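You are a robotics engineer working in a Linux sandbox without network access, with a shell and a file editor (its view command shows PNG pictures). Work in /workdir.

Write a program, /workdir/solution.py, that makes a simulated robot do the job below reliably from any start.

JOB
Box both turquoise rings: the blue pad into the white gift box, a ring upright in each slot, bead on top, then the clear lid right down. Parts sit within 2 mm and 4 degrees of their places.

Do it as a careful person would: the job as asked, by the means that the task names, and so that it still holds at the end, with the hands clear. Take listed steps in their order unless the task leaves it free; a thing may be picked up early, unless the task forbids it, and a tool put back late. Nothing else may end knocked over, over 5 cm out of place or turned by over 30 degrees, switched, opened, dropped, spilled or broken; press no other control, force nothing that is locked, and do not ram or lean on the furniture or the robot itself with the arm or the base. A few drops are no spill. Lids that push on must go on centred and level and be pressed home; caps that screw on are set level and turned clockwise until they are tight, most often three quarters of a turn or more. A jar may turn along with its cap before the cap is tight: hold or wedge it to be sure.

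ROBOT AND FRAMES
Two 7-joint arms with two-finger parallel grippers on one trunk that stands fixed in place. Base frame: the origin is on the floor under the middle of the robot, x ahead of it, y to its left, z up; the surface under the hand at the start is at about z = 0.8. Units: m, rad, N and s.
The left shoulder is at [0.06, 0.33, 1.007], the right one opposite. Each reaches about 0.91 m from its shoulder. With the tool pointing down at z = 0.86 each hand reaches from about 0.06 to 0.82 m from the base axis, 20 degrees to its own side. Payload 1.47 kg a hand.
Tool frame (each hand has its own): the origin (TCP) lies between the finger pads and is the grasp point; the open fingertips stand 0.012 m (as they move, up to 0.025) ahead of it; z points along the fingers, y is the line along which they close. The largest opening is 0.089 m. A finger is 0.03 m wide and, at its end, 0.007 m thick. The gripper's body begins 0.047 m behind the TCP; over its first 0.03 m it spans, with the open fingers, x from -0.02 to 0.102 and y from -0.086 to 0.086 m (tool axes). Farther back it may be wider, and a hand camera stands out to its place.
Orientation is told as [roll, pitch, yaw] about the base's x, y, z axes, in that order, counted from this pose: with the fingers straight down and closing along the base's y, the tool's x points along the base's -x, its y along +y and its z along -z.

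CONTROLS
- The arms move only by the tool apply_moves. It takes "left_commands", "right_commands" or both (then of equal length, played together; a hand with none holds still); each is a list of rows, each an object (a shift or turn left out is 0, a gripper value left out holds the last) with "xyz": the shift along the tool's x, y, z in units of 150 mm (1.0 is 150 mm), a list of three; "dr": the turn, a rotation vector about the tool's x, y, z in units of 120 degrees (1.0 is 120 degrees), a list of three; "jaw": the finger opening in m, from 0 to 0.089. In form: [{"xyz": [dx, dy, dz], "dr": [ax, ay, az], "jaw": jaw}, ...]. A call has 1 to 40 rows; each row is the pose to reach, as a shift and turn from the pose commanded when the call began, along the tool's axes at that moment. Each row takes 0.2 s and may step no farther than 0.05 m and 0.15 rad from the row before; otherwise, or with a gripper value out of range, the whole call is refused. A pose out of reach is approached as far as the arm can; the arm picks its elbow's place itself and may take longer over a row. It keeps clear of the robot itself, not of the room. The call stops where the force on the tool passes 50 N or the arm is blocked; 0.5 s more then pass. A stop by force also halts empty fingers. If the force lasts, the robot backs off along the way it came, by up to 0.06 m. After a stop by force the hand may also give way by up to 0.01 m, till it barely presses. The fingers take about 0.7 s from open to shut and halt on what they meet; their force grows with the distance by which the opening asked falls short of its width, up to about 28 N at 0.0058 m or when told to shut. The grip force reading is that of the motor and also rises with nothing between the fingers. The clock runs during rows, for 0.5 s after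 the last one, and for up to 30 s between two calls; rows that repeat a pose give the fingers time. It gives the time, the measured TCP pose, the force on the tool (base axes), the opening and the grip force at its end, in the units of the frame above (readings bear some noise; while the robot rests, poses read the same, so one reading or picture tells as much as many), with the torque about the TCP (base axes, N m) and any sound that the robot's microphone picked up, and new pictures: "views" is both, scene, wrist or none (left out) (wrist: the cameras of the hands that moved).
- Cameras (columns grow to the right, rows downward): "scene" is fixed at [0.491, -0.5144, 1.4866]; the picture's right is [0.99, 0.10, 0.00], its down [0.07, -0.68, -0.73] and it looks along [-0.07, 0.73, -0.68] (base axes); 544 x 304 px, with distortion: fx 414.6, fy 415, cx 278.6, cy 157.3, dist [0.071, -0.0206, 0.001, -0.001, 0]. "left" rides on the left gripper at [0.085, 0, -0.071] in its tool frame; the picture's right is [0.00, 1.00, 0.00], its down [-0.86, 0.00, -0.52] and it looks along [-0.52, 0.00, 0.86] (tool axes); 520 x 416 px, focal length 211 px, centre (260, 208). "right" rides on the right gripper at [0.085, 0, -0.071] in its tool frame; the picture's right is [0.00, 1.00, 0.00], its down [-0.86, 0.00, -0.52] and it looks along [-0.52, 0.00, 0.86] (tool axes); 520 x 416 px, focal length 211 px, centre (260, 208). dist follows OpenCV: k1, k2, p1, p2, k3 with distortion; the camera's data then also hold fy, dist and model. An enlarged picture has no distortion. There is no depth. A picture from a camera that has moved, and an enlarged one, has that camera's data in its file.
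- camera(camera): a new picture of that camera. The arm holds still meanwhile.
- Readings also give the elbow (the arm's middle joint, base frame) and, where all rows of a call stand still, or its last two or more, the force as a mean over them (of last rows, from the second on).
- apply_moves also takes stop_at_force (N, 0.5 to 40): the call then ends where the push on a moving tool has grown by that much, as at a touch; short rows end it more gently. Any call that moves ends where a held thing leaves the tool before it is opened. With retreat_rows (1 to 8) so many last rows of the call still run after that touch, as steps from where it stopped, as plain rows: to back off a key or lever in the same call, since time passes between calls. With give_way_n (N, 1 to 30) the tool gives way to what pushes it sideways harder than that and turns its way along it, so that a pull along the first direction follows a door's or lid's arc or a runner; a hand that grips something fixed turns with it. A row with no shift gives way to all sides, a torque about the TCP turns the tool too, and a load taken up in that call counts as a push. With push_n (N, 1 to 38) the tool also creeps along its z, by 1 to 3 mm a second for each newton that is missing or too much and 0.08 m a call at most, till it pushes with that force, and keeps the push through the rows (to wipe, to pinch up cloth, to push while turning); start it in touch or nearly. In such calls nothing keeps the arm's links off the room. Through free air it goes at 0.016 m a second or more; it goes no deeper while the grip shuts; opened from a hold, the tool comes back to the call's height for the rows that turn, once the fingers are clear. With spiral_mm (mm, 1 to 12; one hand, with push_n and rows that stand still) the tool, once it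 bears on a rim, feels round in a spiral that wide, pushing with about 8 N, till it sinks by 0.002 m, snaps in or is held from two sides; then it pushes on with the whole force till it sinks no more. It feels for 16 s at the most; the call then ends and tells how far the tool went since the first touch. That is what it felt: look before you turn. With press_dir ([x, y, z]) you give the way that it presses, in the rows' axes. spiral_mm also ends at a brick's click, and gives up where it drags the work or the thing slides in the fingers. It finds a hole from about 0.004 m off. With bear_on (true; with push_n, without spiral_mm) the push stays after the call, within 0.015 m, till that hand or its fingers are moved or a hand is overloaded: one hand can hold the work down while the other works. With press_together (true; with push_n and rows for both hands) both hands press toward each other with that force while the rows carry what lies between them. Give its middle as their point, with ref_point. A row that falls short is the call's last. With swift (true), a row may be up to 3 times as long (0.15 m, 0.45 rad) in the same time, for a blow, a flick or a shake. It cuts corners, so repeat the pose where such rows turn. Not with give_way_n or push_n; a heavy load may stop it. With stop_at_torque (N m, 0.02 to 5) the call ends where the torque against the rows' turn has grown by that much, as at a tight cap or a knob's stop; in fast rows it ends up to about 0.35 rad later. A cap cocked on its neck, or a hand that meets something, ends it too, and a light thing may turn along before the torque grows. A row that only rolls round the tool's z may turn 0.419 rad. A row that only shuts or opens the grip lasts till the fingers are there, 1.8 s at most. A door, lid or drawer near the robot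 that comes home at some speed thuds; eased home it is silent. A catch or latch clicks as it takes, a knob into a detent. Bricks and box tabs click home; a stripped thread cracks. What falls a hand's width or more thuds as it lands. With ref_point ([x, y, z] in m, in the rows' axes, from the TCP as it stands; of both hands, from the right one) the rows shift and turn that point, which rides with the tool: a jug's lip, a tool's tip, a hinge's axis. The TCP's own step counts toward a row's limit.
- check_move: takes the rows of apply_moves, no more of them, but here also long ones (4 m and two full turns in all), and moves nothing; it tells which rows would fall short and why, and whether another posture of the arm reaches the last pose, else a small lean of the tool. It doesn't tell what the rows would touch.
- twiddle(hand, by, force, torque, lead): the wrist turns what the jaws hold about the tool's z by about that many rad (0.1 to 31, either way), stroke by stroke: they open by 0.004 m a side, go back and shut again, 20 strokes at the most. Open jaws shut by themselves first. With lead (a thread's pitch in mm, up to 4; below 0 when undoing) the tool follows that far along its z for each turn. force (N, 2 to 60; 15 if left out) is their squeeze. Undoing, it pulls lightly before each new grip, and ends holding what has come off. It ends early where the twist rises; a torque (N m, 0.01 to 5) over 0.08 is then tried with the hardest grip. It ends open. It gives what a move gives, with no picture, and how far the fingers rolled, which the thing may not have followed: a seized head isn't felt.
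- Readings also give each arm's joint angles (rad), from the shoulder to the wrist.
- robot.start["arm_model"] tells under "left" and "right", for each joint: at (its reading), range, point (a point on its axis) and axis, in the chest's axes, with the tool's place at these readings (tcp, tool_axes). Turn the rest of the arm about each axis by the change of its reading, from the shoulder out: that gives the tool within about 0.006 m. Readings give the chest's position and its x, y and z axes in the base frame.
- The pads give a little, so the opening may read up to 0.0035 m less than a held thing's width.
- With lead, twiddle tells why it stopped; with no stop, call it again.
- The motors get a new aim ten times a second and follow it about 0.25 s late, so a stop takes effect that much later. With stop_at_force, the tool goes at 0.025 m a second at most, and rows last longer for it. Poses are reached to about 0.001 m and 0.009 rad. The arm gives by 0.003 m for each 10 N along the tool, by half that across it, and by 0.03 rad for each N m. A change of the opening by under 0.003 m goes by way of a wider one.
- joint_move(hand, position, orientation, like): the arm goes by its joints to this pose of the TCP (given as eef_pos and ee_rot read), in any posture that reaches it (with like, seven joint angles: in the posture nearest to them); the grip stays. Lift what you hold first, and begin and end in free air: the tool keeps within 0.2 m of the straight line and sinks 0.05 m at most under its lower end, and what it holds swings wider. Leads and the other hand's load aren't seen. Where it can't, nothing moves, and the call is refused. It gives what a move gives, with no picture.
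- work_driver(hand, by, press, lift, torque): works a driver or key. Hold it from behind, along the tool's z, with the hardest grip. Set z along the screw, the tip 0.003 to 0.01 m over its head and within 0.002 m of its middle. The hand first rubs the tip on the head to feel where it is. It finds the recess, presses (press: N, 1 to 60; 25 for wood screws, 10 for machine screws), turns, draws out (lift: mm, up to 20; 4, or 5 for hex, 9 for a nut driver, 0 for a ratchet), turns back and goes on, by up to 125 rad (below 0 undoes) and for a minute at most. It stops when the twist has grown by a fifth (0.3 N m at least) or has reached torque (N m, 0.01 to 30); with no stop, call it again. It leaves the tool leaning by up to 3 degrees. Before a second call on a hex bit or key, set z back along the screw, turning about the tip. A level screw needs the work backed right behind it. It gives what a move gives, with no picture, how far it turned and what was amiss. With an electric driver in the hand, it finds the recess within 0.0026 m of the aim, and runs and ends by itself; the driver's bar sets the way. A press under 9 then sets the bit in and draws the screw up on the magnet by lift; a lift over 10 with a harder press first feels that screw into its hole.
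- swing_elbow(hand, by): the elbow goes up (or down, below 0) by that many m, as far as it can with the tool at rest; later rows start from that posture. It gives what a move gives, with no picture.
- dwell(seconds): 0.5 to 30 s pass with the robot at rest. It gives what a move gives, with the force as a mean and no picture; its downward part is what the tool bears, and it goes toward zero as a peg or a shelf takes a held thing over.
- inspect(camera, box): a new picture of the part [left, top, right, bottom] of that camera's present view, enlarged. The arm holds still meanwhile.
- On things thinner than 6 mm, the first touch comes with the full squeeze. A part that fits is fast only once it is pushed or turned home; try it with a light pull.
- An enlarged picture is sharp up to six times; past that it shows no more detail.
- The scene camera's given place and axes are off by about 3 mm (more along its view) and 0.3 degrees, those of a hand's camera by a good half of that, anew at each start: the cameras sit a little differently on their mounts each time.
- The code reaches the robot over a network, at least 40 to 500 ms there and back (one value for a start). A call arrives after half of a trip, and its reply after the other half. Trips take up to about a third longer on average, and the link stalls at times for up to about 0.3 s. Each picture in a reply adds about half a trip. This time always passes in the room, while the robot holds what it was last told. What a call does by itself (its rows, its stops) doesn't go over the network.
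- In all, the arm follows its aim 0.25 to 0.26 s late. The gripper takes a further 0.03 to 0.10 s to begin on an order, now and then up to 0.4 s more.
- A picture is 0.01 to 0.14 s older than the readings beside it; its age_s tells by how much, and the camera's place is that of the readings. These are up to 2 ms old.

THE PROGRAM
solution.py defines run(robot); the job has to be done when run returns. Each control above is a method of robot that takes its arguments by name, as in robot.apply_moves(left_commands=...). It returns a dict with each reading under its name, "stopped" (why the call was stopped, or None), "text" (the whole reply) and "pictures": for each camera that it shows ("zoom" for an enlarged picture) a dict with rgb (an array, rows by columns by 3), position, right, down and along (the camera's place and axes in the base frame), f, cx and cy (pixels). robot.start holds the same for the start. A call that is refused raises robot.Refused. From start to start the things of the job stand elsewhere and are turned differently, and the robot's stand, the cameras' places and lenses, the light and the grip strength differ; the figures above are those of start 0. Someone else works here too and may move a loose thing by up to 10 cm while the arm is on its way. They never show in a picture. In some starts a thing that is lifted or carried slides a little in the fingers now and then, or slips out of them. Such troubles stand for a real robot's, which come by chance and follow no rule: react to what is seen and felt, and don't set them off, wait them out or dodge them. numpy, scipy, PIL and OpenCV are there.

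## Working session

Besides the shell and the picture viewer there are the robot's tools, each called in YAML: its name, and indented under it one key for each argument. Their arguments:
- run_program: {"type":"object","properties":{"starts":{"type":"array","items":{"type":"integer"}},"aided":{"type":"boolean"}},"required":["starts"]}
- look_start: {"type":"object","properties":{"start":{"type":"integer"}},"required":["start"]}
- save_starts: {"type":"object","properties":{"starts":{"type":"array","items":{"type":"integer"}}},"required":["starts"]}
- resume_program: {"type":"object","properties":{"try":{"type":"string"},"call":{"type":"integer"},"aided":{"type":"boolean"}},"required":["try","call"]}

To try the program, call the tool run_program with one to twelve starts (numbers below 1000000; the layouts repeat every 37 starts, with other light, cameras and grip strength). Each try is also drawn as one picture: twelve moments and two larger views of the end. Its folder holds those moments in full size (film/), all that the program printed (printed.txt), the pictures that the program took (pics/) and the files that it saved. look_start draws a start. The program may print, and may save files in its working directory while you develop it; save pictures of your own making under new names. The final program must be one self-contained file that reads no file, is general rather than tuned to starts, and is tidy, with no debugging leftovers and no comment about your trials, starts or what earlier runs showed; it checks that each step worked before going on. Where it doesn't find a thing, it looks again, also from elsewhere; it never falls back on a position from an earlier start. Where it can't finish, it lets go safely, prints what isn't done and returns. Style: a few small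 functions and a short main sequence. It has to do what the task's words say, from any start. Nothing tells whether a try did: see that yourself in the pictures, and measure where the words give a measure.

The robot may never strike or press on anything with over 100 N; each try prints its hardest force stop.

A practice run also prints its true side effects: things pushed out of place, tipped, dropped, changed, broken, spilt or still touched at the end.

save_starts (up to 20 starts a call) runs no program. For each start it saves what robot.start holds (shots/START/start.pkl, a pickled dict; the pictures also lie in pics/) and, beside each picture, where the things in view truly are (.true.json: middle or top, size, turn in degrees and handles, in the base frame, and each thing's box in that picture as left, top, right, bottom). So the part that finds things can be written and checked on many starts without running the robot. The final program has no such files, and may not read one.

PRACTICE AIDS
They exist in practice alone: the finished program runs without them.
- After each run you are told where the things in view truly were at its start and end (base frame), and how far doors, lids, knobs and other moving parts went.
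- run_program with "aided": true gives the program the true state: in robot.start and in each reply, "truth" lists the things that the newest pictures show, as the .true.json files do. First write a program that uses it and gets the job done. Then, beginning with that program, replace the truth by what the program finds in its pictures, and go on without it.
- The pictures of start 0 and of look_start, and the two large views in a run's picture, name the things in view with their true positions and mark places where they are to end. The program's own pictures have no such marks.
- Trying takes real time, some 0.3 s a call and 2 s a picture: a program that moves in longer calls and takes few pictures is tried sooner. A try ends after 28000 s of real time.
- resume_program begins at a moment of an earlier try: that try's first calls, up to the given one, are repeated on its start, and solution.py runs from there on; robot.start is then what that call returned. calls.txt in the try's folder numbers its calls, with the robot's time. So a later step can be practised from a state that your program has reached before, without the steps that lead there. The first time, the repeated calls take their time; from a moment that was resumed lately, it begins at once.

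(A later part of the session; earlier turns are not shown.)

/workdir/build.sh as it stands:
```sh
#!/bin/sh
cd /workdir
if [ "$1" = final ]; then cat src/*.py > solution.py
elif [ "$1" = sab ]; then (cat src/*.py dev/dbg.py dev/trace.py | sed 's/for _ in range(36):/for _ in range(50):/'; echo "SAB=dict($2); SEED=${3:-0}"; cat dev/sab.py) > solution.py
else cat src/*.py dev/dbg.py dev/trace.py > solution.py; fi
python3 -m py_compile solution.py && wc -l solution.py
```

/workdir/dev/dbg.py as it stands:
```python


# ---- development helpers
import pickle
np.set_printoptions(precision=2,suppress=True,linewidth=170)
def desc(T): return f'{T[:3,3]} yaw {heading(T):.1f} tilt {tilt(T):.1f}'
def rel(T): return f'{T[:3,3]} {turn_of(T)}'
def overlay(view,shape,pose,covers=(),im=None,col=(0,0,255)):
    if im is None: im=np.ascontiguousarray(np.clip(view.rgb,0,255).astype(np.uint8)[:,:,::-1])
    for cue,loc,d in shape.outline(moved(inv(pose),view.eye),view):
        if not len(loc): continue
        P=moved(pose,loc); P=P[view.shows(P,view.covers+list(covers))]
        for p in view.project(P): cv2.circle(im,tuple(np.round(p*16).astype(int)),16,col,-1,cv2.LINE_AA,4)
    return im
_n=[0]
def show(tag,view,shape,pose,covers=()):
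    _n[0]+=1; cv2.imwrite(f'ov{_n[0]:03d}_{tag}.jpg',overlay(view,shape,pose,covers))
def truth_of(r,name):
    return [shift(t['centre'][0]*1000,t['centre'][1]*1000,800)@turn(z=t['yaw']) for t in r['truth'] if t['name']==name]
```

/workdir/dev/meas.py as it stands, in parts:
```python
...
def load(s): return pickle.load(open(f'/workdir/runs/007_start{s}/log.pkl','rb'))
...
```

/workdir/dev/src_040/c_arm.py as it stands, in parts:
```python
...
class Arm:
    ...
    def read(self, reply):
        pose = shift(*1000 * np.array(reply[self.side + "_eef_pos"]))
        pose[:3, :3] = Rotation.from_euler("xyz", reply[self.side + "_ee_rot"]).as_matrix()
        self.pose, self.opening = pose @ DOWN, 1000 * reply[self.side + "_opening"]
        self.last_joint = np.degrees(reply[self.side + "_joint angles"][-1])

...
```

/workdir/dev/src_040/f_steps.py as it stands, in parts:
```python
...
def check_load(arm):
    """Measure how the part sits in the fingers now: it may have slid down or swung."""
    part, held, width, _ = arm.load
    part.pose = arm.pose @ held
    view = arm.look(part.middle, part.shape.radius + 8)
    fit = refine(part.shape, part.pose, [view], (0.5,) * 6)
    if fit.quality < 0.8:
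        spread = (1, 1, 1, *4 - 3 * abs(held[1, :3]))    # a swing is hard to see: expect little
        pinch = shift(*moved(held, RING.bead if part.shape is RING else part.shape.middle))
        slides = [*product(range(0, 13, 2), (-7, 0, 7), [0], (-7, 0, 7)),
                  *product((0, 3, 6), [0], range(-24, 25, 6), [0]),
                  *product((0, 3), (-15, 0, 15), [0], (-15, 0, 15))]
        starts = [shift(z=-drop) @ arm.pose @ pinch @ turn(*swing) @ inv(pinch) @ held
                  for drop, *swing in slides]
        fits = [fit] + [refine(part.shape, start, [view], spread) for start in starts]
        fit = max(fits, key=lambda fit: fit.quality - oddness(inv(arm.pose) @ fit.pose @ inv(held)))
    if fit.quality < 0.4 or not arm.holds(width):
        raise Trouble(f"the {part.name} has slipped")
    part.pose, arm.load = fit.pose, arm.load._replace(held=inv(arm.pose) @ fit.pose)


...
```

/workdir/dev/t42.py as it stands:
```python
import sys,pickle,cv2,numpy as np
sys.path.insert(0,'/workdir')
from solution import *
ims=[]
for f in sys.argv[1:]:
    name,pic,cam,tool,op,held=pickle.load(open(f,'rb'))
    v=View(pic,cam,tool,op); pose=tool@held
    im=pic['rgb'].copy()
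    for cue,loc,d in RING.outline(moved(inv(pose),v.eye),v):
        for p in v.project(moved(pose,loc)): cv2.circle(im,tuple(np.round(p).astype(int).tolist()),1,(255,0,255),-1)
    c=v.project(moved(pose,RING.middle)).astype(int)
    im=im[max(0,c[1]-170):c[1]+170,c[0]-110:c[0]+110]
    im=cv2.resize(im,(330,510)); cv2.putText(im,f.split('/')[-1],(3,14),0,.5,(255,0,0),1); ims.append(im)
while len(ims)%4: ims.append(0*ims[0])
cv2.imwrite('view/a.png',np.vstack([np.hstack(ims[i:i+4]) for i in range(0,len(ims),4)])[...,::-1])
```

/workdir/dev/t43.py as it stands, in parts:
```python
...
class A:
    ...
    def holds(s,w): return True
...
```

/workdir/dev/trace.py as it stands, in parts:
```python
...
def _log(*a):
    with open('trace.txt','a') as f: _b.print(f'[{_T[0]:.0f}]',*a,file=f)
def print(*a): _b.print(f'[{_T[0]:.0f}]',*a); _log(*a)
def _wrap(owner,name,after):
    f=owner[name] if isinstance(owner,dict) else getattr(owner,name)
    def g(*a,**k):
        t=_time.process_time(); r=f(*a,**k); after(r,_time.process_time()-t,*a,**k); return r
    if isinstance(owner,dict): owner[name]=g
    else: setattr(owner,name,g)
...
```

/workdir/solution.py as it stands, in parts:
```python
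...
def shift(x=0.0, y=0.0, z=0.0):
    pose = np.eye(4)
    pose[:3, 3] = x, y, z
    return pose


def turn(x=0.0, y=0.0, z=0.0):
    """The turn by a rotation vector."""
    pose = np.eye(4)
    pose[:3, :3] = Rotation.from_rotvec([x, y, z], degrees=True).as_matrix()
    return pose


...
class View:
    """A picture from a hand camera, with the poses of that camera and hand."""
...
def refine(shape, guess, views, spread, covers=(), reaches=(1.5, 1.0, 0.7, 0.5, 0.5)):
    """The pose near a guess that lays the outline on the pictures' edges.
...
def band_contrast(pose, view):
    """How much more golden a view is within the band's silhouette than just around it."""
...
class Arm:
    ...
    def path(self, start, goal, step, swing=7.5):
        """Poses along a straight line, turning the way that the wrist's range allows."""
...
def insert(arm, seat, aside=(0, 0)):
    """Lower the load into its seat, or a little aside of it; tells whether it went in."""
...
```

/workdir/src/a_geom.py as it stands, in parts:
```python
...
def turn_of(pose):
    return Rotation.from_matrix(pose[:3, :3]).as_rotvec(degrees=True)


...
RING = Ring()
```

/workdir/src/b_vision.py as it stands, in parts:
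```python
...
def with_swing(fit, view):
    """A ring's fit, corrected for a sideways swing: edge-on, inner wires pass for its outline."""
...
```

View /workdir/view/a.png

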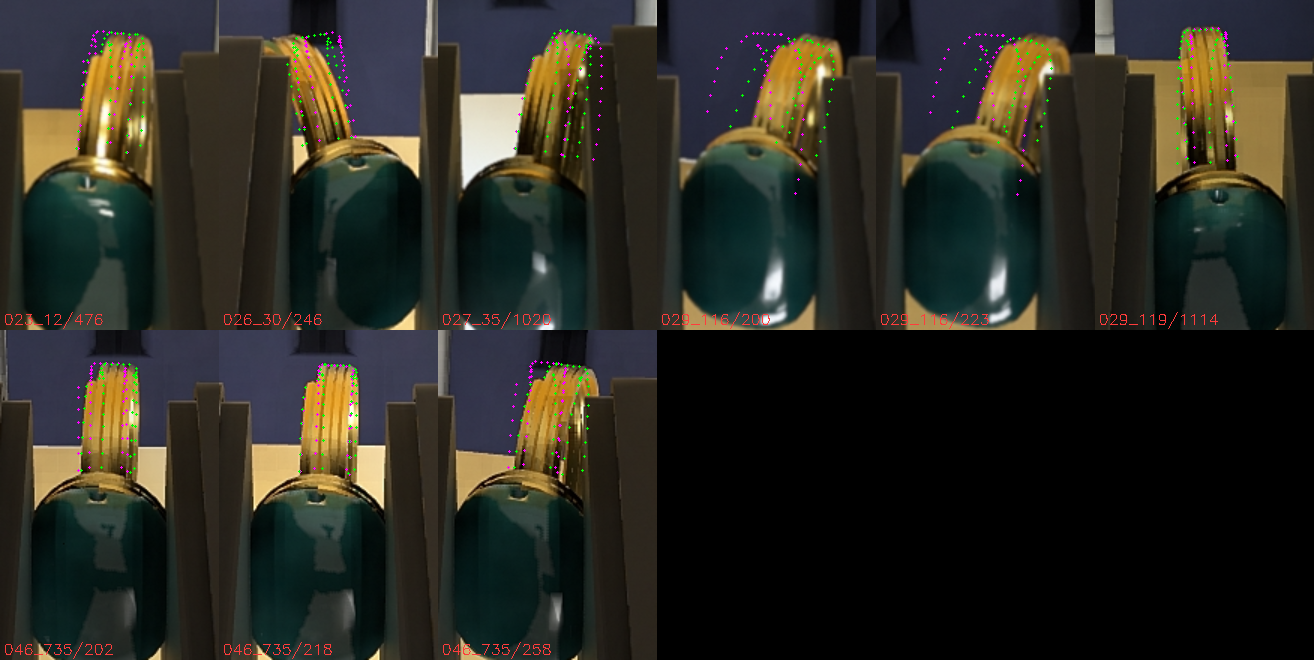

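```bash
cd /workdir && python3 - <<'E'
p='src/f_steps.py'; s=open(p).read()
s=s.replace('''    if fit.quality < 0.4 or not arm.holds(width):''','''    if part.shape is RING and abs(held[1, 1]) > 0.8:
        fit = with_swing(fit, view)
    if fit.quality < 0.4 or not arm.holds(width):''')
open(p,'w').write(s)
E
cat >> dev/trace.py <<'E'
_wrap(G,'with_swing',lambda r,dt,fit,view:r is not fit and _log('STOP swing',turn_of(inv(fit.pose)@r.pose).round()))
E
grep -E "insert|in hand|ROUTE|stop" runs/046_start727/trace.txt | awk -F'[][]' '$2>=220 && $2<=360' | cut -c1-130; grep -E "fit ring|fit holder" runs/046_start727/trace.txt | awk -F'[][]' '$2>=200 && $2<=360' | cut -c1-130; ls runs/046_start727/ | grep held | tr '\n' ' '; ./build.sh
```

```text
[223] ROUTE first ring right to ring holder cost 86.0 w 15 gc 27 open 23 ['(tw95 ln51 st553)', '(tw53 ln30 st413)'] 0.0s
[258]   in hand [ 0.04 -0.12  0.53] [0.03 0.11 0.04] q 0.76 open 15.4
[276]    feel [0.2  0.08 5.97] F [0.3 0.3 0.5] stop
[276]    insert False aside (0, 0) drop 5.5 w 15
[282]   in hand [-0.01 -0.    0.03] [-0.   -0.04  0.02] q 0.74 open 15.4
[296]    feel [-0.37  0.42  6.  ] F [0.5 0.2 2.2] stop
[296]    insert False aside (0, 0) drop 5.5 w 15
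[301]   in hand [0.13 0.12 0.23] [ 0.07 -1.02  0.68] q 0.79 open 15.4
[320]    feel [-0.66  0.67  6.26] F [ 0.2 -0.5  0.7] stop
[320]    insert False aside (0, 1.2) drop 5.5 w 15
[326]   in hand [0.04 0.03 0.13] [ 0.02 -0.03  0.01] q 0.78 open 15.4
[343]    feel [ 0.09 -0.71  2.52] F [0.  0.8 0.3] stop
[343]    insert True aside (0, -1.2) drop 5.5 w 15
[359] ROUTE first ring right to pad cost 3.7 w 11 gc 0.0 open 19 ['(tw145 ln4 st514)', '(tw30 ln4 st580)'] 0.0s
[223]   fit ring [559.94  33.82 802.77] yaw 28.8 tilt 81.0 [566.03  22.74 804.77] q 0.83 0.4s
[258]   fit holder [559.1  -45.24 800.26] yaw 69.5 tilt 0.0 q 0.69 1 c0.60 0.3s ov24
[282]   fit holder [560.11 -45.56 800.25] yaw 69.7 tilt 0.0 q 0.78 1 c0.61 0.3s ov26
[301]   fit holder [560.02 -45.47 800.26] yaw 69.6 tilt 0.0 q 0.83 1 c0.62 0.3s ov28
[326]   fit holder [560.41 -45.63 800.23] yaw 69.7 tilt 0.0 q 0.82 1 c0.63 0.3s ov30
[359]   fit ring [541.55 -39.81 816.51] yaw 65.6 tilt 0.0 [541.55 -39.81 829.31] q 1.0 0.5s
held195.pkl held258.pkl held282.pkl held301.pkl held326.pkl held385.pkl held447.pkl ov014_held.jpg ov019_held.jpg ov023_held.jpg ov025_held.jpg ov027_held.jpg ov029_held.jpg ov034_held.jpg ov040_held.jpg ov050_held.jpg 1715 solution.py
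```

run_program:
  starts: [735,733,135,116,157,715]

```text
start 735: the program ran to its end; ended at 444 s after 319 calls; force stops 0; side effects: none; picture: runs/047_start735/film.png
truly, at the start (base frame, m): gift box middle [0.675, -0.071, 0.809], turned -46.0 degrees; slotted pad middle [0.509, 0.053, 0.81], turned -116.0 degrees; turquoise ring middle [0.45, -0.038, 0.82], turned -95.0 degrees; turquoise ring middle [0.576, -0.046, 0.813], turned -51.0 degrees; clear lid middle [0.625, -0.197, 0.817], turned -92.0 degrees; ring holder middle [0.471, -0.04, 0.809], turned -95.0 degrees; drying cloth middle [0.551, 0.253, 0.801]; side nippers middle [0.476, -0.394, 0.806], turned 92.0 degrees; side nippers handle middle [0.514, -0.399, 0.806], turned to 25.0 degrees (shut 25.0, open 0.0); lamp shade middle [0.617, -0.493, 1.149], turned to 0.0 degrees (shut -40.0, open 40.0); round-nose pliers middle [0.704, -0.374, 0.805], turned -32.0 degrees; round-nose pliers handle middle [0.674, -0.4, 0.806], turned to 18.3 degrees (shut 18.0, open 0.0); buffing block middle [0.796, -0.114, 0.824]; flat-nose pliers middle [0.689, -0.482, 0.805], turned -6.0 degrees
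truly, at the end (base frame, m): gift box middle [0.676, -0.07, 0.809], turned -47.0 degrees; slotted pad middle [0.676, -0.07, 0.814], turned -137.0 degrees; turquoise ring middle [0.684, -0.077, 0.826], turned -137.0 degrees; turquoise ring middle [0.669, -0.063, 0.826], turned -137.0 degrees; clear lid middle [0.676, -0.07, 0.829], turned -137.0 degrees; side nippers middle [0.476, -0.394, 0.806], turned 92.0 degrees; side nippers handle middle [0.514, -0.399, 0.806], turned to 25.0 degrees (shut 25.0, open 0.0); drying cloth middle [0.551, 0.253, 0.801]; lamp shade middle [0.617, -0.493, 1.149], turned to 0.0 degrees (shut -40.0, open 40.0); ring holder middle [0.471, -0.04, 0.809], turned -95.0 degrees; round-nose pliers handle middle [0.674, -0.4, 0.806], turned to 18.3 degrees (shut 18.0, open 0.0); crimping pliers middle [0.548, -0.588, 0.805], turned 10.0 degrees; round-nose pliers middle [0.704, -0.374, 0.805], turned -32.0 degrees; flat-nose pliers middle [0.689, -0.482, 0.805], turned -6.0 degrees; crimping pliers handle middle [0.546, -0.618, 0.805], turned to 15.8 degrees (shut 16.0, open 0.0)
truly, parts that move: side nippers handle turns from 25 (shut) to 0 (open) degrees: 25 at the start, 25 to 25 on the way, 25 at the end; lamp shade turns from -40 (shut) to 40 (open) degrees: 0 at the start, 0 to 0 on the way, 0 at the end; round-nose pliers handle turns from 18 (shut) to 0 (open) degrees: 18.3 at the start, 18.3 to 18.3 on the way, 18.3 at the end; crimping pliers handle turns from 16 (shut) to 0 (open) degrees: 15.8 at the start, 15.8 to 15.8 on the way, 15.8 at the end; flat-nose pliers handle turns from 13 (shut) to 0 (open) degrees: 13.4 at the start, 13.4 to 13.4 on the way, 13.4 at the end
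[97] Trouble: the pad has slipped out of the fingers
[444] Both rings are boxed.

start 733: the program ran to its end; ended at 355 s after 241 calls; force stops 0; side effects: none; picture: runs/047_start733/film.png
truly, at the start (base frame, m): gift box middle [0.691, -0.066, 0.809], turned 123.0 degrees; slotted pad middle [0.619, 0.031, 0.81], turned 42.0 degrees; turquoise ring middle [0.514, 0.001, 0.813], turned -135.0 degrees; turquoise ring middle [0.583, -0.132, 0.813], turned -93.0 degrees; clear lid middle [0.665, -0.199, 0.817], turned -39.0 degrees; ring holder middle [0.57, -0.067, 0.809], turned -90.0 degrees; side nippers middle [0.576, -0.444, 0.806], turned 92.0 degrees; side nippers handle middle [0.614, -0.449, 0.806], turned to 25.0 degrees (shut 25.0, open 0.0); drying cloth middle [0.651, 0.203, 0.801]
truly, at the end (base frame, m): gift box middle [0.689, -0.063, 0.809], turned 123.0 degrees; slotted pad middle [0.689, -0.062, 0.814], turned 33.0 degrees; turquoise ring middle [0.694, -0.071, 0.826], turned -148.0 degrees; turquoise ring middle [0.684, -0.053, 0.826], turned -147.0 degrees; clear lid middle [0.689, -0.063, 0.829], turned -57.0 degrees; side nippers middle [0.576, -0.444, 0.806], turned 92.0 degrees; side nippers handle middle [0.614, -0.449, 0.806], turned to 25.0 degrees (shut 25.0, open 0.0); drying cloth middle [0.651, 0.203, 0.801]; ring holder middle [0.57, -0.067, 0.809], turned -90.0 degrees
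truly, parts that move: side nippers handle turns from 25 (shut) to 0 (open) degrees: 25 at the start, 25 to 25 on the way, 25 at the end; round-nose pliers handle turns from 18 (shut) to 0 (open) degrees: 18.3 at the start, 18.3 to 18.3 on the way, 18.3 at the end
[355] Both rings are boxed.

start 135: the program ran to its end; ended at 877 s after 502 calls; force stops 0; side effects: none; picture: runs/047_start135/film.png
truly, at the start (base frame, m): gift box middle [0.675, -0.056, 0.809], turned -97.0 degrees; slotted pad middle [0.576, 0.105, 0.81], turned 77.0 degrees; turquoise ring middle [0.51, 0.071, 0.813], turned -161.0 degrees; turquoise ring middle [0.609, -0.027, 0.804], turned -82.0 degrees; clear lid middle [0.505, -0.192, 0.817], turned 27.0 degrees; side nippers middle [0.526, -0.394, 0.806], turned 92.0 degrees; ring holder middle [0.561, -0.046, 0.809], turned -110.0 degrees; side nippers handle middle [0.564, -0.399, 0.806], turned to 25.0 degrees (shut 25.0, open 0.0); drying cloth middle [0.601, 0.253, 0.801]; lamp shade middle [0.667, -0.493, 1.149], turned to 0.0 degrees (shut -40.0, open 40.0)
truly, at the end (base frame, m): gift box middle [0.676, -0.056, 0.809], turned -97.0 degrees; slotted pad middle [0.675, -0.055, 0.814], turned -7.0 degrees; turquoise ring middle [0.674, -0.066, 0.826], turned 172.0 degrees; turquoise ring middle [0.677, -0.045, 0.826], turned 173.0 degrees; clear lid middle [0.676, -0.055, 0.829], turned 83.0 degrees; side nippers middle [0.526, -0.394, 0.806], turned 92.0 degrees; side nippers handle middle [0.564, -0.399, 0.806], turned to 25.0 degrees (shut 25.0, open 0.0); drying cloth middle [0.601, 0.253, 0.801]; lamp shade middle [0.667, -0.493, 1.149], turned to 0.0 degrees (shut -40.0, open 40.0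); ring holder middle [0.558, -0.046, 0.809], turned -110.0 degrees; crimping pliers middle [0.598, -0.588, 0.805], turned 10.0 degrees
truly, parts that move: side nippers handle turns from 25 (shut) to 0 (open) degrees: 25 at the start, 25 to 25 on the way, 25 at the end; lamp shade turns from -40 (shut) to 40 (open) degrees: 0 at the start, 0 to 0 on the way, 0 at the end; round-nose pliers handle turns from 18 (shut) to 0 (open) degrees: 18.3 at the start, 18.3 to 18.3 on the way, 18.3 at the end
[461] Trouble: the first ring would not go into its place
[877] Both rings are boxed.

start 116: the program ran to its end; ended at 391 s after 252 calls; force stops 0; side effects: none; picture: runs/047_start116/film.png
truly, at the start (base frame, m): gift box middle [0.667, 0.033, 0.809], turned 179.0 degrees; slotted pad middle [0.452, 0.058, 0.81], turned 99.0 degrees; turquoise ring middle [0.416, -0.106, 0.813], turned -130.0 degrees; turquoise ring middle [0.513, -0.006, 0.813], turned 175.0 degrees; clear lid middle [0.449, -0.176, 0.817], turned 169.0 degrees; ring holder middle [0.496, -0.027, 0.809], turned -100.0 degrees; drying cloth middle [0.551, 0.253, 0.801]; side nippers middle [0.476, -0.394, 0.806], turned 92.0 degrees; side nippers handle middle [0.514, -0.399, 0.806], turned to 25.0 degrees (shut 25.0, open 0.0); lamp shade middle [0.617, -0.493, 1.149], turned to 0.0 degrees (shut -40.0, open 40.0)
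truly, at the end (base frame, m): gift box middle [0.667, 0.033, 0.809], turned -175.0 degrees; slotted pad middle [0.668, 0.033, 0.814], turned 5.0 degrees; turquoise ring middle [0.667, 0.044, 0.826], turned -175.0 degrees; turquoise ring middle [0.669, 0.023, 0.826], turned 5.0 degrees; clear lid middle [0.668, 0.034, 0.829], turned 95.0 degrees; side nippers middle [0.476, -0.394, 0.806], turned 92.0 degrees; side nippers handle middle [0.514, -0.399, 0.806], turned to 25.0 degrees (shut 25.0, open 0.0); drying cloth middle [0.551, 0.253, 0.801]; lamp shade middle [0.617, -0.493, 1.149], turned to 0.0 degrees (shut -40.0, open 40.0); ring holder middle [0.496, -0.027, 0.809], turned -100.0 degrees; round-nose pliers handle middle [0.674, -0.4, 0.806], turned to 18.3 degrees (shut 18.0, open 0.0); crimping pliers middle [0.548, -0.588, 0.805], turned 10.0 degrees; round-nose pliers middle [0.704, -0.374, 0.805], turned -32.0 degrees; flat-nose pliers middle [0.689, -0.482, 0.805], turned -6.0 degrees; crimping pliers handle middle [0.546, -0.618, 0.805], turned to 15.8 degrees (shut 16.0, open 0.0)
truly, parts that move: side nippers handle turns from 25 (shut) to 0 (open) degrees: 25 at the start, 25 to 25 on the way, 25 at the end; lamp shade turns from -40 (shut) to 40 (open) degrees: 0 at the start, 0 to 0 on the way, 0 at the end; round-nose pliers handle turns from 18 (shut) to 0 (open) degrees: 18.3 at the start, 18.3 to 18.3 on the way, 18.3 at the end; flat-nose pliers handle turns from 13 (shut) to 0 (open) degrees: 13.4 at the start, 13.4 to 13.4 on the way, 13.4 at the end; crimping pliers handle turns from 16 (shut) to 0 (open) degrees: 15.8 at the start, 15.8 to 15.8 on the way, 15.8 at the end
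[391] Both rings are boxed.

start 157: the program ran to its end; ended at 609 s after 405 calls; force stops 0; side effects: none; picture: runs/047_start157/film.png
truly, at the start (base frame, m): gift box middle [0.584, -0.171, 0.809], turned -68.0 degrees; slotted pad middle [0.655, -0.012, 0.81], turned 12.0 degrees; turquoise ring middle [0.424, -0.16, 0.804], turned -4.0 degrees; turquoise ring middle [0.495, -0.093, 0.82], turned -109.0 degrees; clear lid middle [0.543, -0.281, 0.817], turned 112.0 degrees; lamp shade middle [0.617, -0.593, 1.149], turned to 0.0 degrees (shut -40.0, open 40.0); side nippers middle [0.477, -0.494, 0.806], turned 92.0 degrees; drying cloth middle [0.551, 0.153, 0.801]; ring holder middle [0.475, -0.086, 0.809], turned -109.0 degrees; side nippers handle middle [0.514, -0.499, 0.806], turned to 25.0 degrees (shut 25.0, open 0.0); round-nose pliers handle middle [0.674, -0.499, 0.806], turned to 18.3 degrees (shut 18.0, open 0.0); round-nose pliers middle [0.704, -0.474, 0.805], turned -32.0 degrees; flat-nose pliers middle [0.689, -0.582, 0.805], turned -6.0 degrees; crimping pliers middle [0.548, -0.688, 0.805], turned 10.0 degrees; upper lamp arm middle [0.669, -0.717, 1.232], turned to -0.1 degrees (shut -25.0, open 30.0); flat-nose pliers handle middle [0.676, -0.613, 0.806], turned to 13.4 degrees (shut 13.0, open 0.0)
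truly, at the end (base frame, m): gift box middle [0.585, -0.171, 0.809], turned -68.0 degrees; slotted pad middle [0.585, -0.171, 0.814], turned -68.0 degrees; turquoise ring middle [0.594, -0.166, 0.826], turned -68.0 degrees; turquoise ring middle [0.575, -0.175, 0.826], turned -68.0 degrees; clear lid middle [0.585, -0.171, 0.829], turned 112.0 degrees; side nippers middle [0.477, -0.494, 0.806], turned 92.0 degrees; ring holder middle [0.474, -0.088, 0.809], turned -109.0 degrees; drying cloth middle [0.551, 0.153, 0.801]; side nippers handle middle [0.514, -0.499, 0.806], turned to 25.0 degrees (shut 25.0, open 0.0); lamp shade middle [0.617, -0.593, 1.149], turned to 0.0 degrees (shut -40.0, open 40.0); round-nose pliers handle middle [0.674, -0.499, 0.806], turned to 18.3 degrees (shut 18.0, open 0.0); round-nose pliers middle [0.704, -0.474, 0.805], turned -32.0 degrees
truly, parts that move: lamp shade turns from -40 (shut) to 40 (open) degrees: 0 at the start, 0 to 0 on the way, 0 at the end; side nippers handle turns from 25 (shut) to 0 (open) degrees: 25 at the start, 25 to 25 on the way, 25 at the end; round-nose pliers handle turns from 18 (shut) to 0 (open) degrees: 18.3 at the start, 18.3 to 18.3 on the way, 18.3 at the end; upper lamp arm turns from -25 (shut) to 30 (open) degrees: -0.1 at the start, -0.1 to -0.1 on the way, -0.1 at the end; flat-nose pliers handle turns from 13 (shut) to 0 (open) degrees: 13.4 at the start, 13.4 to 13.4 on the way, 13.4 at the end
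[99] Trouble: the pad has slipped out of the fingers
[609] Both rings are boxed.

start 715: the program ran to its end; ended at 350 s after 238 calls; force stops 0; side effects: none; picture: runs/047_start715/film.png
truly, at the start (base frame, m): gift box middle [0.647, -0.109, 0.809], turned 6.0 degrees; slotted pad middle [0.679, -0.02, 0.81], turned -136.0 degrees; turquoise ring middle [0.553, -0.121, 0.813], turned -159.0 degrees; turquoise ring middle [0.628, 0.035, 0.813], turned -11.0 degrees; clear lid middle [0.647, -0.24, 0.817], turned -39.0 degrees; ring holder middle [0.52, -0.067, 0.809], turned -90.0 degrees; drying cloth middle [0.601, 0.203, 0.801]; side nippers middle [0.526, -0.444, 0.806], turned 92.0 degrees; side nippers handle middle [0.564, -0.449, 0.806], turned to 25.0 degrees (shut 25.0, open 0.0); lamp shade middle [0.667, -0.543, 1.149], turned to 0.0 degrees (shut -40.0, open 40.0)
truly, at the end (base frame, m): gift box middle [0.648, -0.108, 0.809], turned 3.0 degrees; slotted pad middle [0.648, -0.108, 0.814], turned -87.0 degrees; turquoise ring middle [0.658, -0.107, 0.826], turned -87.0 degrees; turquoise ring middle [0.638, -0.109, 0.826], turned -87.0 degrees; clear lid middle [0.648, -0.108, 0.829], turned 3.0 degrees; side nippers middle [0.526, -0.444, 0.806], turned 92.0 degrees; side nippers handle middle [0.564, -0.449, 0.806], turned to 25.0 degrees (shut 25.0, open 0.0); drying cloth middle [0.601, 0.203, 0.801]; ring holder middle [0.52, -0.067, 0.809], turned -90.0 degrees; lamp shade middle [0.667, -0.543, 1.149], turned to 0.0 degrees (shut -40.0, open 40.0)
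truly, parts that move: side nippers handle turns from 25 (shut) to 0 (open) degrees: 25 at the start, 25 to 25 on the way, 25 at the end; lamp shade turns from -40 (shut) to 40 (open) degrees: 0 at the start, 0 to 0 on the way, 0 at the end; round-nose pliers handle turns from 18 (shut) to 0 (open) degrees: 18.3 at the start, 18.3 to 18.3 on the way, 18.3 at the end
[350] Both rings are boxed.
```

```bash
cd /workdir; ./build.sh final; sh dev/sum2.sh runs/047_*
```

```text
1616 solution.py
== runs/047_start116
[91] pad>box l w45 gc0 l3/3:
[156] first>pad r w11 gc41 l3/17: hand(0.5 1.3 -1.9|4 -2 -7 q0.76)
[226] second>pad l w11 gc0 l5/5: s2.5
[315] lid>box l w58 gc0 l3/3: s1.9 [391] Both rings are boxed.
== runs/047_start135
[107] pad>box r w45 gc0 l4/3:
[162] first>None r w15 gc27 l23/24:
[218] first>ring holder r w15 gc23 l51/30: hand(-0.6 -0.2 0.0|0 3 -2 q0.89) s7.1 s7.1 s6.7
[332] first>pad r w11 gc0 l4/4: hand(-0.3 0.8 0.2|1 -0 6 q0.83) s12.4 s11.8 s12.2 [418] STOP swing [-0. -0.  6.] hand(0.1 0.1 0.0|-0 -0 6 q0.87) s11.2 s12.8 s11.7 [461]ring would not go into its place; s12.3
[531] second>pad r w11 gc0 l4/4: hand(0.2 -0.7 0.1|-3 -0 1 q0.87) s1.9
[608] first>None r w15 gc23 l1/1: s1.4
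[667] first>ring holder r w15 gc23 l51/30:
[735] first>pad r w15 gc19 l9/9: hand(0.0 -0.7 0.1|-0 -0 -4 q0.82) s2.2
[813] lid>box r w58 gc0 l3/3: hand(0.0 -0.4 -6.7|-1 0 -0 q0.99) s1.9 [877] Both rings are boxed.
== runs/047_start157
[5] STOP unwind right
[77] pad>box r w45 gc0 l4/3: DROP [99]d has slipped out of the fingers;
[137] pad>box r w45 gc0 l0/0:
[224] second>ring holder l w15 gc23 l51/30: s6.8 s6.9 s6.9
[360] second>pad r w11 gc0 l0/0:
[424] first>pad r w11 gc0 l0/0: s1.8 NS(0.1 0.1 0.7|2 -4 5)
[479] second>pad r w15 gc19 l4/0: hand(-1.2 -0.7 -0.1|-1 5 -6 q0.83) s2.6
[545] lid>box r w58 gc0 l0/0: s2.2 s5.0 [609] Both rings are boxed.
== runs/047_start715
[89] pad>box r w45 gc0 l4/4:
[132] first>pad r w11 gc0 l0/0: hand(-0.0 0.5 0.1|1 -0 4 q0.92)
[183] second>pad r w11 gc0 l4/4:
[289] lid>box r w58 gc0 l0/0: s2.8 [350] Both rings are boxed.
== runs/047_start733
[95] pad>box r w45 gc0 l4/3: s4.1
[154] first>pad r w11 gc0 l4/4: s1.4
[212] second>pad r w11 gc0 l5/4:
[289] lid>box r w58 gc0 l7/7: s7.4 [355] Both rings are boxed.
== runs/047_start735
[79] pad>box r w45 gc0 l3/3: DROP [97]d has slipped out of the fingers;
[144] pad>box r w45 gc0 l0/0:
[209] second>pad r w11 gc0 l5/4: NS(0.4 -0.6 0.0|-0 -0 8)
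[262] second>pad r w11 gc0 l5/4: [283] STOP swing [ 3.  0. -4.] hand(-0.1 0.5 0.1|3 0 -4 q0.9) s1.6
[320] first>pad r w11 gc0 l4/4: s2.8
[385] lid>box r w58 gc0 l4/4: [444] Both rings are boxed.
```

```bash
cd /workdir && awk -F'[][]' '$2>=330 && $2<=535' runs/047_start135/trace.txt | grep -v -E "joints|wind|settle" | cut -c1-130 | grep -v -E "feel.*\] $" | head -50; python3 dev/t42.py $(ls runs/047_start135/held{3[4-9],4}*.pkl | head -8); python3 -c "
import cv2; im=cv2.imread('view/a.png'); cv2.imwrite('view/a.png',cv2.resize(im,None,fx=.8,fy=.8,interpolation=cv2.INTER_AREA))"
```

```text
[332]   fit ring [578.57 -54.09 816.66] yaw 69.7 tilt 0.0 [578.57 -54.09 829.46] q 1.0 0.5s
[332] ROUTE first ring right to pad cost 3.6 w 11 gc 0.0 open 19 ['(tw138 ln4 st537)', '(tw30 ln4 st579)'] 0.0s
[354]  took first ring 10.7
[362]   in hand [-0.3   0.76  0.2 ] [ 1.46 -0.03  6.16] q 0.83 open 10.7
[362]   fit pad [675.42 -55.92 804.02] yaw -7.5 tilt 0.3 q 0.98 1 c0.78 0.0s ov34
[376]    feel [-0.07  0.45 12.37] F [0.4 0.  1.6] stop
[376]    insert False aside (0, 0) drop 0 w 11
[381]   in hand [-0.01  0.1   0.04] [-0.02 -0.05 -0.02] q 0.83 open 10.7
[381]   fit pad [674.69 -55.9  804.59] yaw -7.4 tilt 0.1 q 0.99 1 c0.83 0.0s ov36
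[395]    feel [-0.63  0.41 11.83] F [-0.1  0.9  1.4] stop
[395]    insert False aside (0, 0) drop 0 w 11
[400]   in hand [0.02 0.06 0.01] [-0.01 -0.03  0.09] q 0.88 open 10.7
[400]   fit pad [674.62 -56.41 804.38] yaw -7.4 tilt 0.2 q 0.99 1 c0.83 0.0s ov38
[412]    feel [ 0.18  0.34 12.15] F [0.7 0.5 1.5] stop
[412]    insert False aside (0, 1.2) drop 0 w 11
[418] STOP swing [-0. -0.  6.]
[418]   in hand [0.06 0.13 0.  ] [-0.05 -0.07  6.04] q 0.87 open 10.7
[418]   fit pad [674.33 -56.18 804.41] yaw -7.4 tilt 0.2 q 0.99 1 c0.83 0.0s ov40
[426]    feel [-0.11  0.29 11.23] F [0.7 0.1 0.7] stop
[426]    insert False aside (0, -1.2) drop 0 w 11
[432]   in hand [0.05 0.06 0.02] [ 0.   -0.02 -0.01] q 0.84 open 10.7
[432]   fit pad [674.48 -56.78 803.94] yaw -7.7 tilt 0.1 q 1.0 1 c0.83 0.0s ov42
[444]    feel [ 0.14  0.29 12.81] F [-0.6 -0.3  1.2] stop
[444]    insert False aside (0, 2.6) drop 0 w 11
[449]   in hand [ 0.   -0.02  0.03] [-0.03 -0.02 -0.03] q 0.84 open 10.7
[449]   fit pad [674.71 -56.68 803.91] yaw -7.6 tilt 0.2 q 1.0 1 c0.83 0.0s ov44
[461]    feel [ 0.32 -0.37 11.68] F [ 0.1 -0.2  1.4] stop
[461]    insert False aside (0, -2.6) drop 0 w 11
[461] Trouble: the first ring would not go into its place
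[477]    feel [-0.39 -0.11 12.3 ] F [0.4 0.3 0.2] stop
[477]    insert False aside (0, 0) drop 0.0 w 11
[492]   fit box [674.79 -56.34 800.19] yaw 82.4 tilt 0.0 q 0.87 2 c0.74 0.3s ov45
[492]   fit pad [674.61 -56.24 803.98] yaw -8.0 tilt 0.1 q 0.94 2 c0.82 0.0s ov46
[492] SEATED pad [-0.19  0.07 -0.01] [-0.05 -0.08 -0.35]
[511]   fit ring [509.97  70.99 809.34] yaw 19.7 tilt 0.0 [509.97  70.99 822.14] q 0.96 0.5s
[531]   fit box [674.75 -56.34 800.26] yaw 82.3 tilt 0.0 q 0.77 2 c0.77 0.3s ov49
[531] ROUTE second ring right to pad cost 4.2 w 11 gc 0.0 open 19 ['(tw22 ln4 st511)', '(tw31 ln4 st578)'] 0.0s
```

View /workdir/view/a.png

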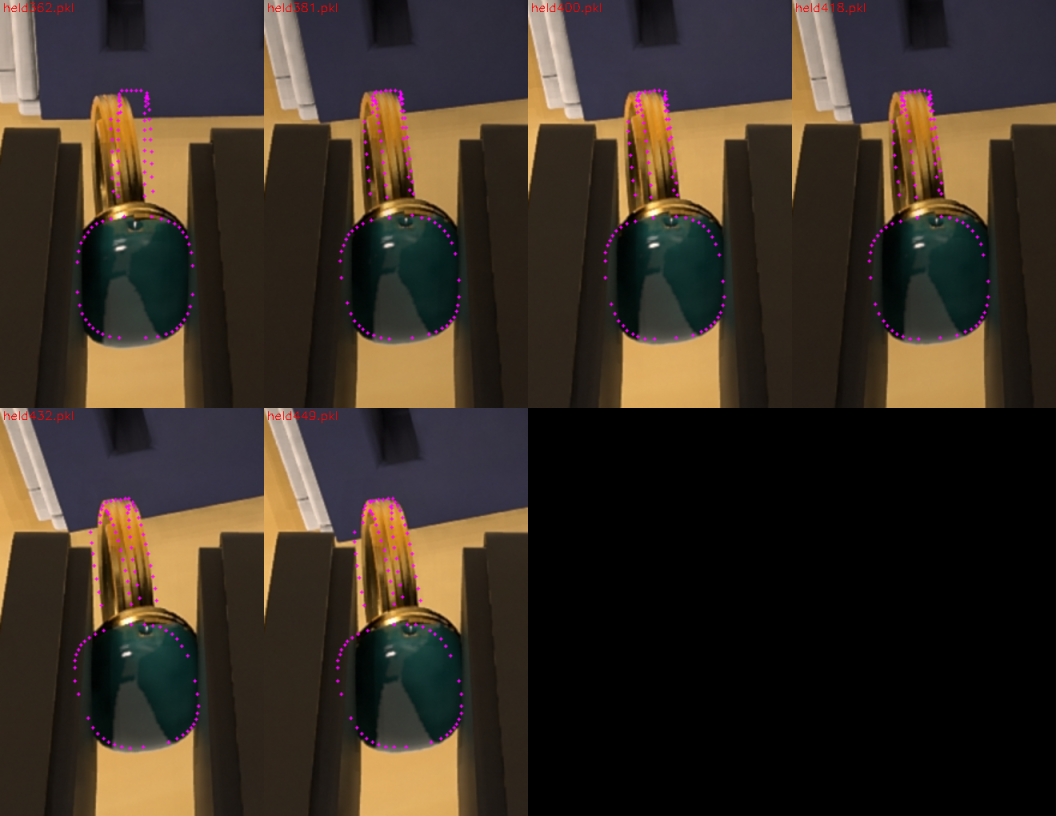

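```bash
cd /workdir && cat > dev/t46.py <<'E'
import sys,pickle,cv2,glob,time,numpy as np
sys.path.insert(0,'/workdir')
from solution import *
for f in sys.argv[1:]:
    name,pic,cam,tool,op,held=pickle.load(open(f,'rb')); v=View(pic,cam,tool,op); p=tool@held
    print(f,'yaw/swing to fingers',np.degrees(np.arcsin(held[1,[0,2]])).round(1))
    X=np.arange(-12,13,2); print('    ',' '.join('%5d'%x for x in X))
    for z in (-9,-6,-3,0,3,6,9):
        row=[]
        for x in X:
            g=refine(RING,p@shift(*RING.bead)@turn(x=x,z=z)@shift(*-RING.bead),[v],(.5,)*6,reaches=(.7,.5))
            row.append('%2d/%2d'%(min(99,100*g.quality),max(0,100*band_contrast(g.pose,v))))
        print('%3d '%z,' '.join(row))
E
python3 dev/t46.py runs/047_start135/held362.pkl runs/046_start735/held202.pkl runs/046_start736/held139.pkl $(ls runs/047_start715/held1[45]*.pkl) $(ls runs/047_start735/held2[23]*.pkl)
```

```text
runs/047_start135/held362.pkl yaw/swing to fingers [0.  1.2]
       -12   -10    -8    -6    -4    -2     0     2     4     6     8    10    12
 -9  39/12 42/13 43/13 46/11 47/11 57/14 67/18 68/24 61/34 74/40 66/45 72/44 77/36
 -6  41/ 9 42/ 9 41/10 49/10 45/11 60/14 67/19 69/26 76/34 80/43 70/48 79/50 75/44
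 -3  35/ 7 42/ 7 40/ 7 47/ 9 50/13 61/16 68/21 71/27 72/36 77/48 88/53 82/51 68/44
  0  36/ 6 38/ 7 35/ 7 41/12 53/15 57/19 56/22 60/28 77/40 89/51 87/55 76/44 65/35
  3  40/ 5 35/ 9 35/12 42/16 54/19 54/21 56/28 64/35 77/44 87/47 86/48 70/38 72/26
  6  33/ 5 35/ 9 35/13 42/16 54/20 47/29 56/37 73/42 82/43 79/43 68/39 65/31 67/23
  9  32/ 4 31/ 6 33/12 45/21 47/24 55/33 59/39 74/48 82/48 75/36 70/32 65/26 62/21
runs/046_start735/held202.pkl yaw/swing to fingers [ 0.  -0.6]
       -12   -10    -8    -6    -4    -2     0     2     4     6     8    10    12
 -9  64/ 0 67/ 1 64/23 66/29 71/34 75/40 84/51 80/51 73/36 64/27 58/16 51/ 8 43/ 0
 -6  62/ 0 66/ 2 62/22 67/39 78/48 73/50 84/51 78/48 66/32 59/21 55/ 8 44/ 2 48/ 0
 -3  65/ 0 67/ 4 68/26 74/49 88/60 88/58 84/53 80/44 62/26 57/10 58/ 0 42/ 0 47/ 0
  0  60/ 1 61/10 67/32 76/58 91/67 93/62 75/44 76/33 67/18 55/ 7 52/ 0 43/ 0 48/ 0
  3  56/11 60/21 67/39 76/57 85/62 79/55 76/39 67/23 60/11 53/ 4 50/ 0 47/ 0 42/ 0
  6  57/21 68/26 70/39 64/50 76/52 71/46 67/34 56/19 60/11 49/ 2 47/ 0 43/ 0 43/ 0
  9  66/26 68/27 61/35 65/44 68/43 62/36 61/26 64/18 55/11 52/ 1 47/ 0 44/ 0 43/ 0
runs/046_start736/held139.pkl yaw/swing to fingers [ 0.1 -1.2]
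       -12   -10    -8    -6    -4    -2     0     2     4     6     8    10    12
 -9  68/43 73/43 69/38 67/31 60/21 54/14 50/10 45/ 6 40/ 4 36/ 3 35/ 1 32/ 0 41/ 0
 -6  79/51 72/53 72/48 73/33 62/25 59/18 52/12 43/ 5 40/ 3 40/ 0 34/ 0 34/ 0 37/ 0
 -3  88/56 89/59 62/54 74/37 67/29 61/22 51/12 51/10 38/ 2 35/ 0 37/ 0 39/ 0 38/ 0
  0  73/50 89/60 77/53 71/43 60/32 55/22 42/15 44/ 9 40/ 4 31/ 0 31/ 0 38/ 0 36/ 0
  3  67/37 68/45 76/46 70/45 61/37 47/29 50/16 51/ 9 51/ 5 39/ 2 35/ 0 43/ 0 36/ 0
  6  65/24 69/30 65/37 70/37 73/36 59/33 53/24 49/11 54/ 9 39/ 4 39/ 0 41/ 0 46/ 0
  9  61/19 64/24 67/28 66/38 62/42 51/32 58/27 51/18 52/14 39/ 5 43/ 1 44/ 0 41/ 0
runs/047_start715/held153.pkl yaw/swing to fingers [0.2 0.5]
       -12   -10    -8    -6    -4    -2     0     2     4     6     8    10    12
 -9  50/ 0 48/ 0 51/ 0 54/ 1 51/ 8 61/15 60/21 64/33 67/43 69/46 71/40 68/37 70/33
 -6  48/ 0 50/ 0 51/ 0 51/ 5 63/12 64/17 70/25 71/39 76/50 65/54 75/43 71/37 59/30
 -3  49/ 0 49/ 0 54/ 0 58/10 61/12 67/22 68/32 80/43 75/58 80/60 73/45 66/30 58/22
  0  51/ 0 46/ 0 50/ 3 58/10 61/17 66/29 69/40 82/56 90/61 90/60 66/43 63/17 58/10
  3  48/ 0 44/ 0 49/ 4 60/10 65/23 58/37 78/53 91/59 92/59 80/53 61/32 60/16 56/ 4
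  6  44/ 0 43/ 0 49/10 53/12 53/34 62/45 80/59 90/57 79/46 69/37 59/27 61/11 64/ 2
  9  42/ 0 37/ 1 55/18 54/22 65/41 72/48 77/57 85/57 80/35 68/25 60/16 59/ 9 68/ 2
runs/047_start735/held231.pkl yaw/swing to fingers [-0.  -0.2]
       -12   -10    -8    -6    -4    -2     0     2     4     6     8    10    12
 -9  56/ 0 53/ 0 59/ 0 69/ 6 70/10 78/15 73/25 75/41 74/47 63/38 71/29 60/17 59/15
 -6  58/ 0 55/ 0 72/ 2 74/11 77/20 69/27 68/33 72/50 73/53 67/43 69/32 65/10 57/ 3
 -3  55/ 0 64/ 0 75/ 2 77/12 67/30 77/46 74/57 84/61 80/58 67/42 59/26 59/ 0 57/ 0
  0  55/ 0 54/ 0 71/ 3 80/16 73/42 81/66 87/69 77/66 75/54 58/31 63/11 61/ 0 53/ 0
  3  51/ 0 54/ 0 62/10 68/25 74/54 83/66 85/67 77/49 64/35 60/24 65/ 9 64/ 0 54/ 0
  6  51/ 0 52/ 0 63/24 80/40 75/49 74/57 71/56 69/37 64/27 62/16 74/ 7 62/ 0 54/ 0
  9  57/14 61/18 67/26 70/35 59/43 71/50 67/46 71/30 63/18 65/10 62/ 4 54/ 0 50/ 0
```

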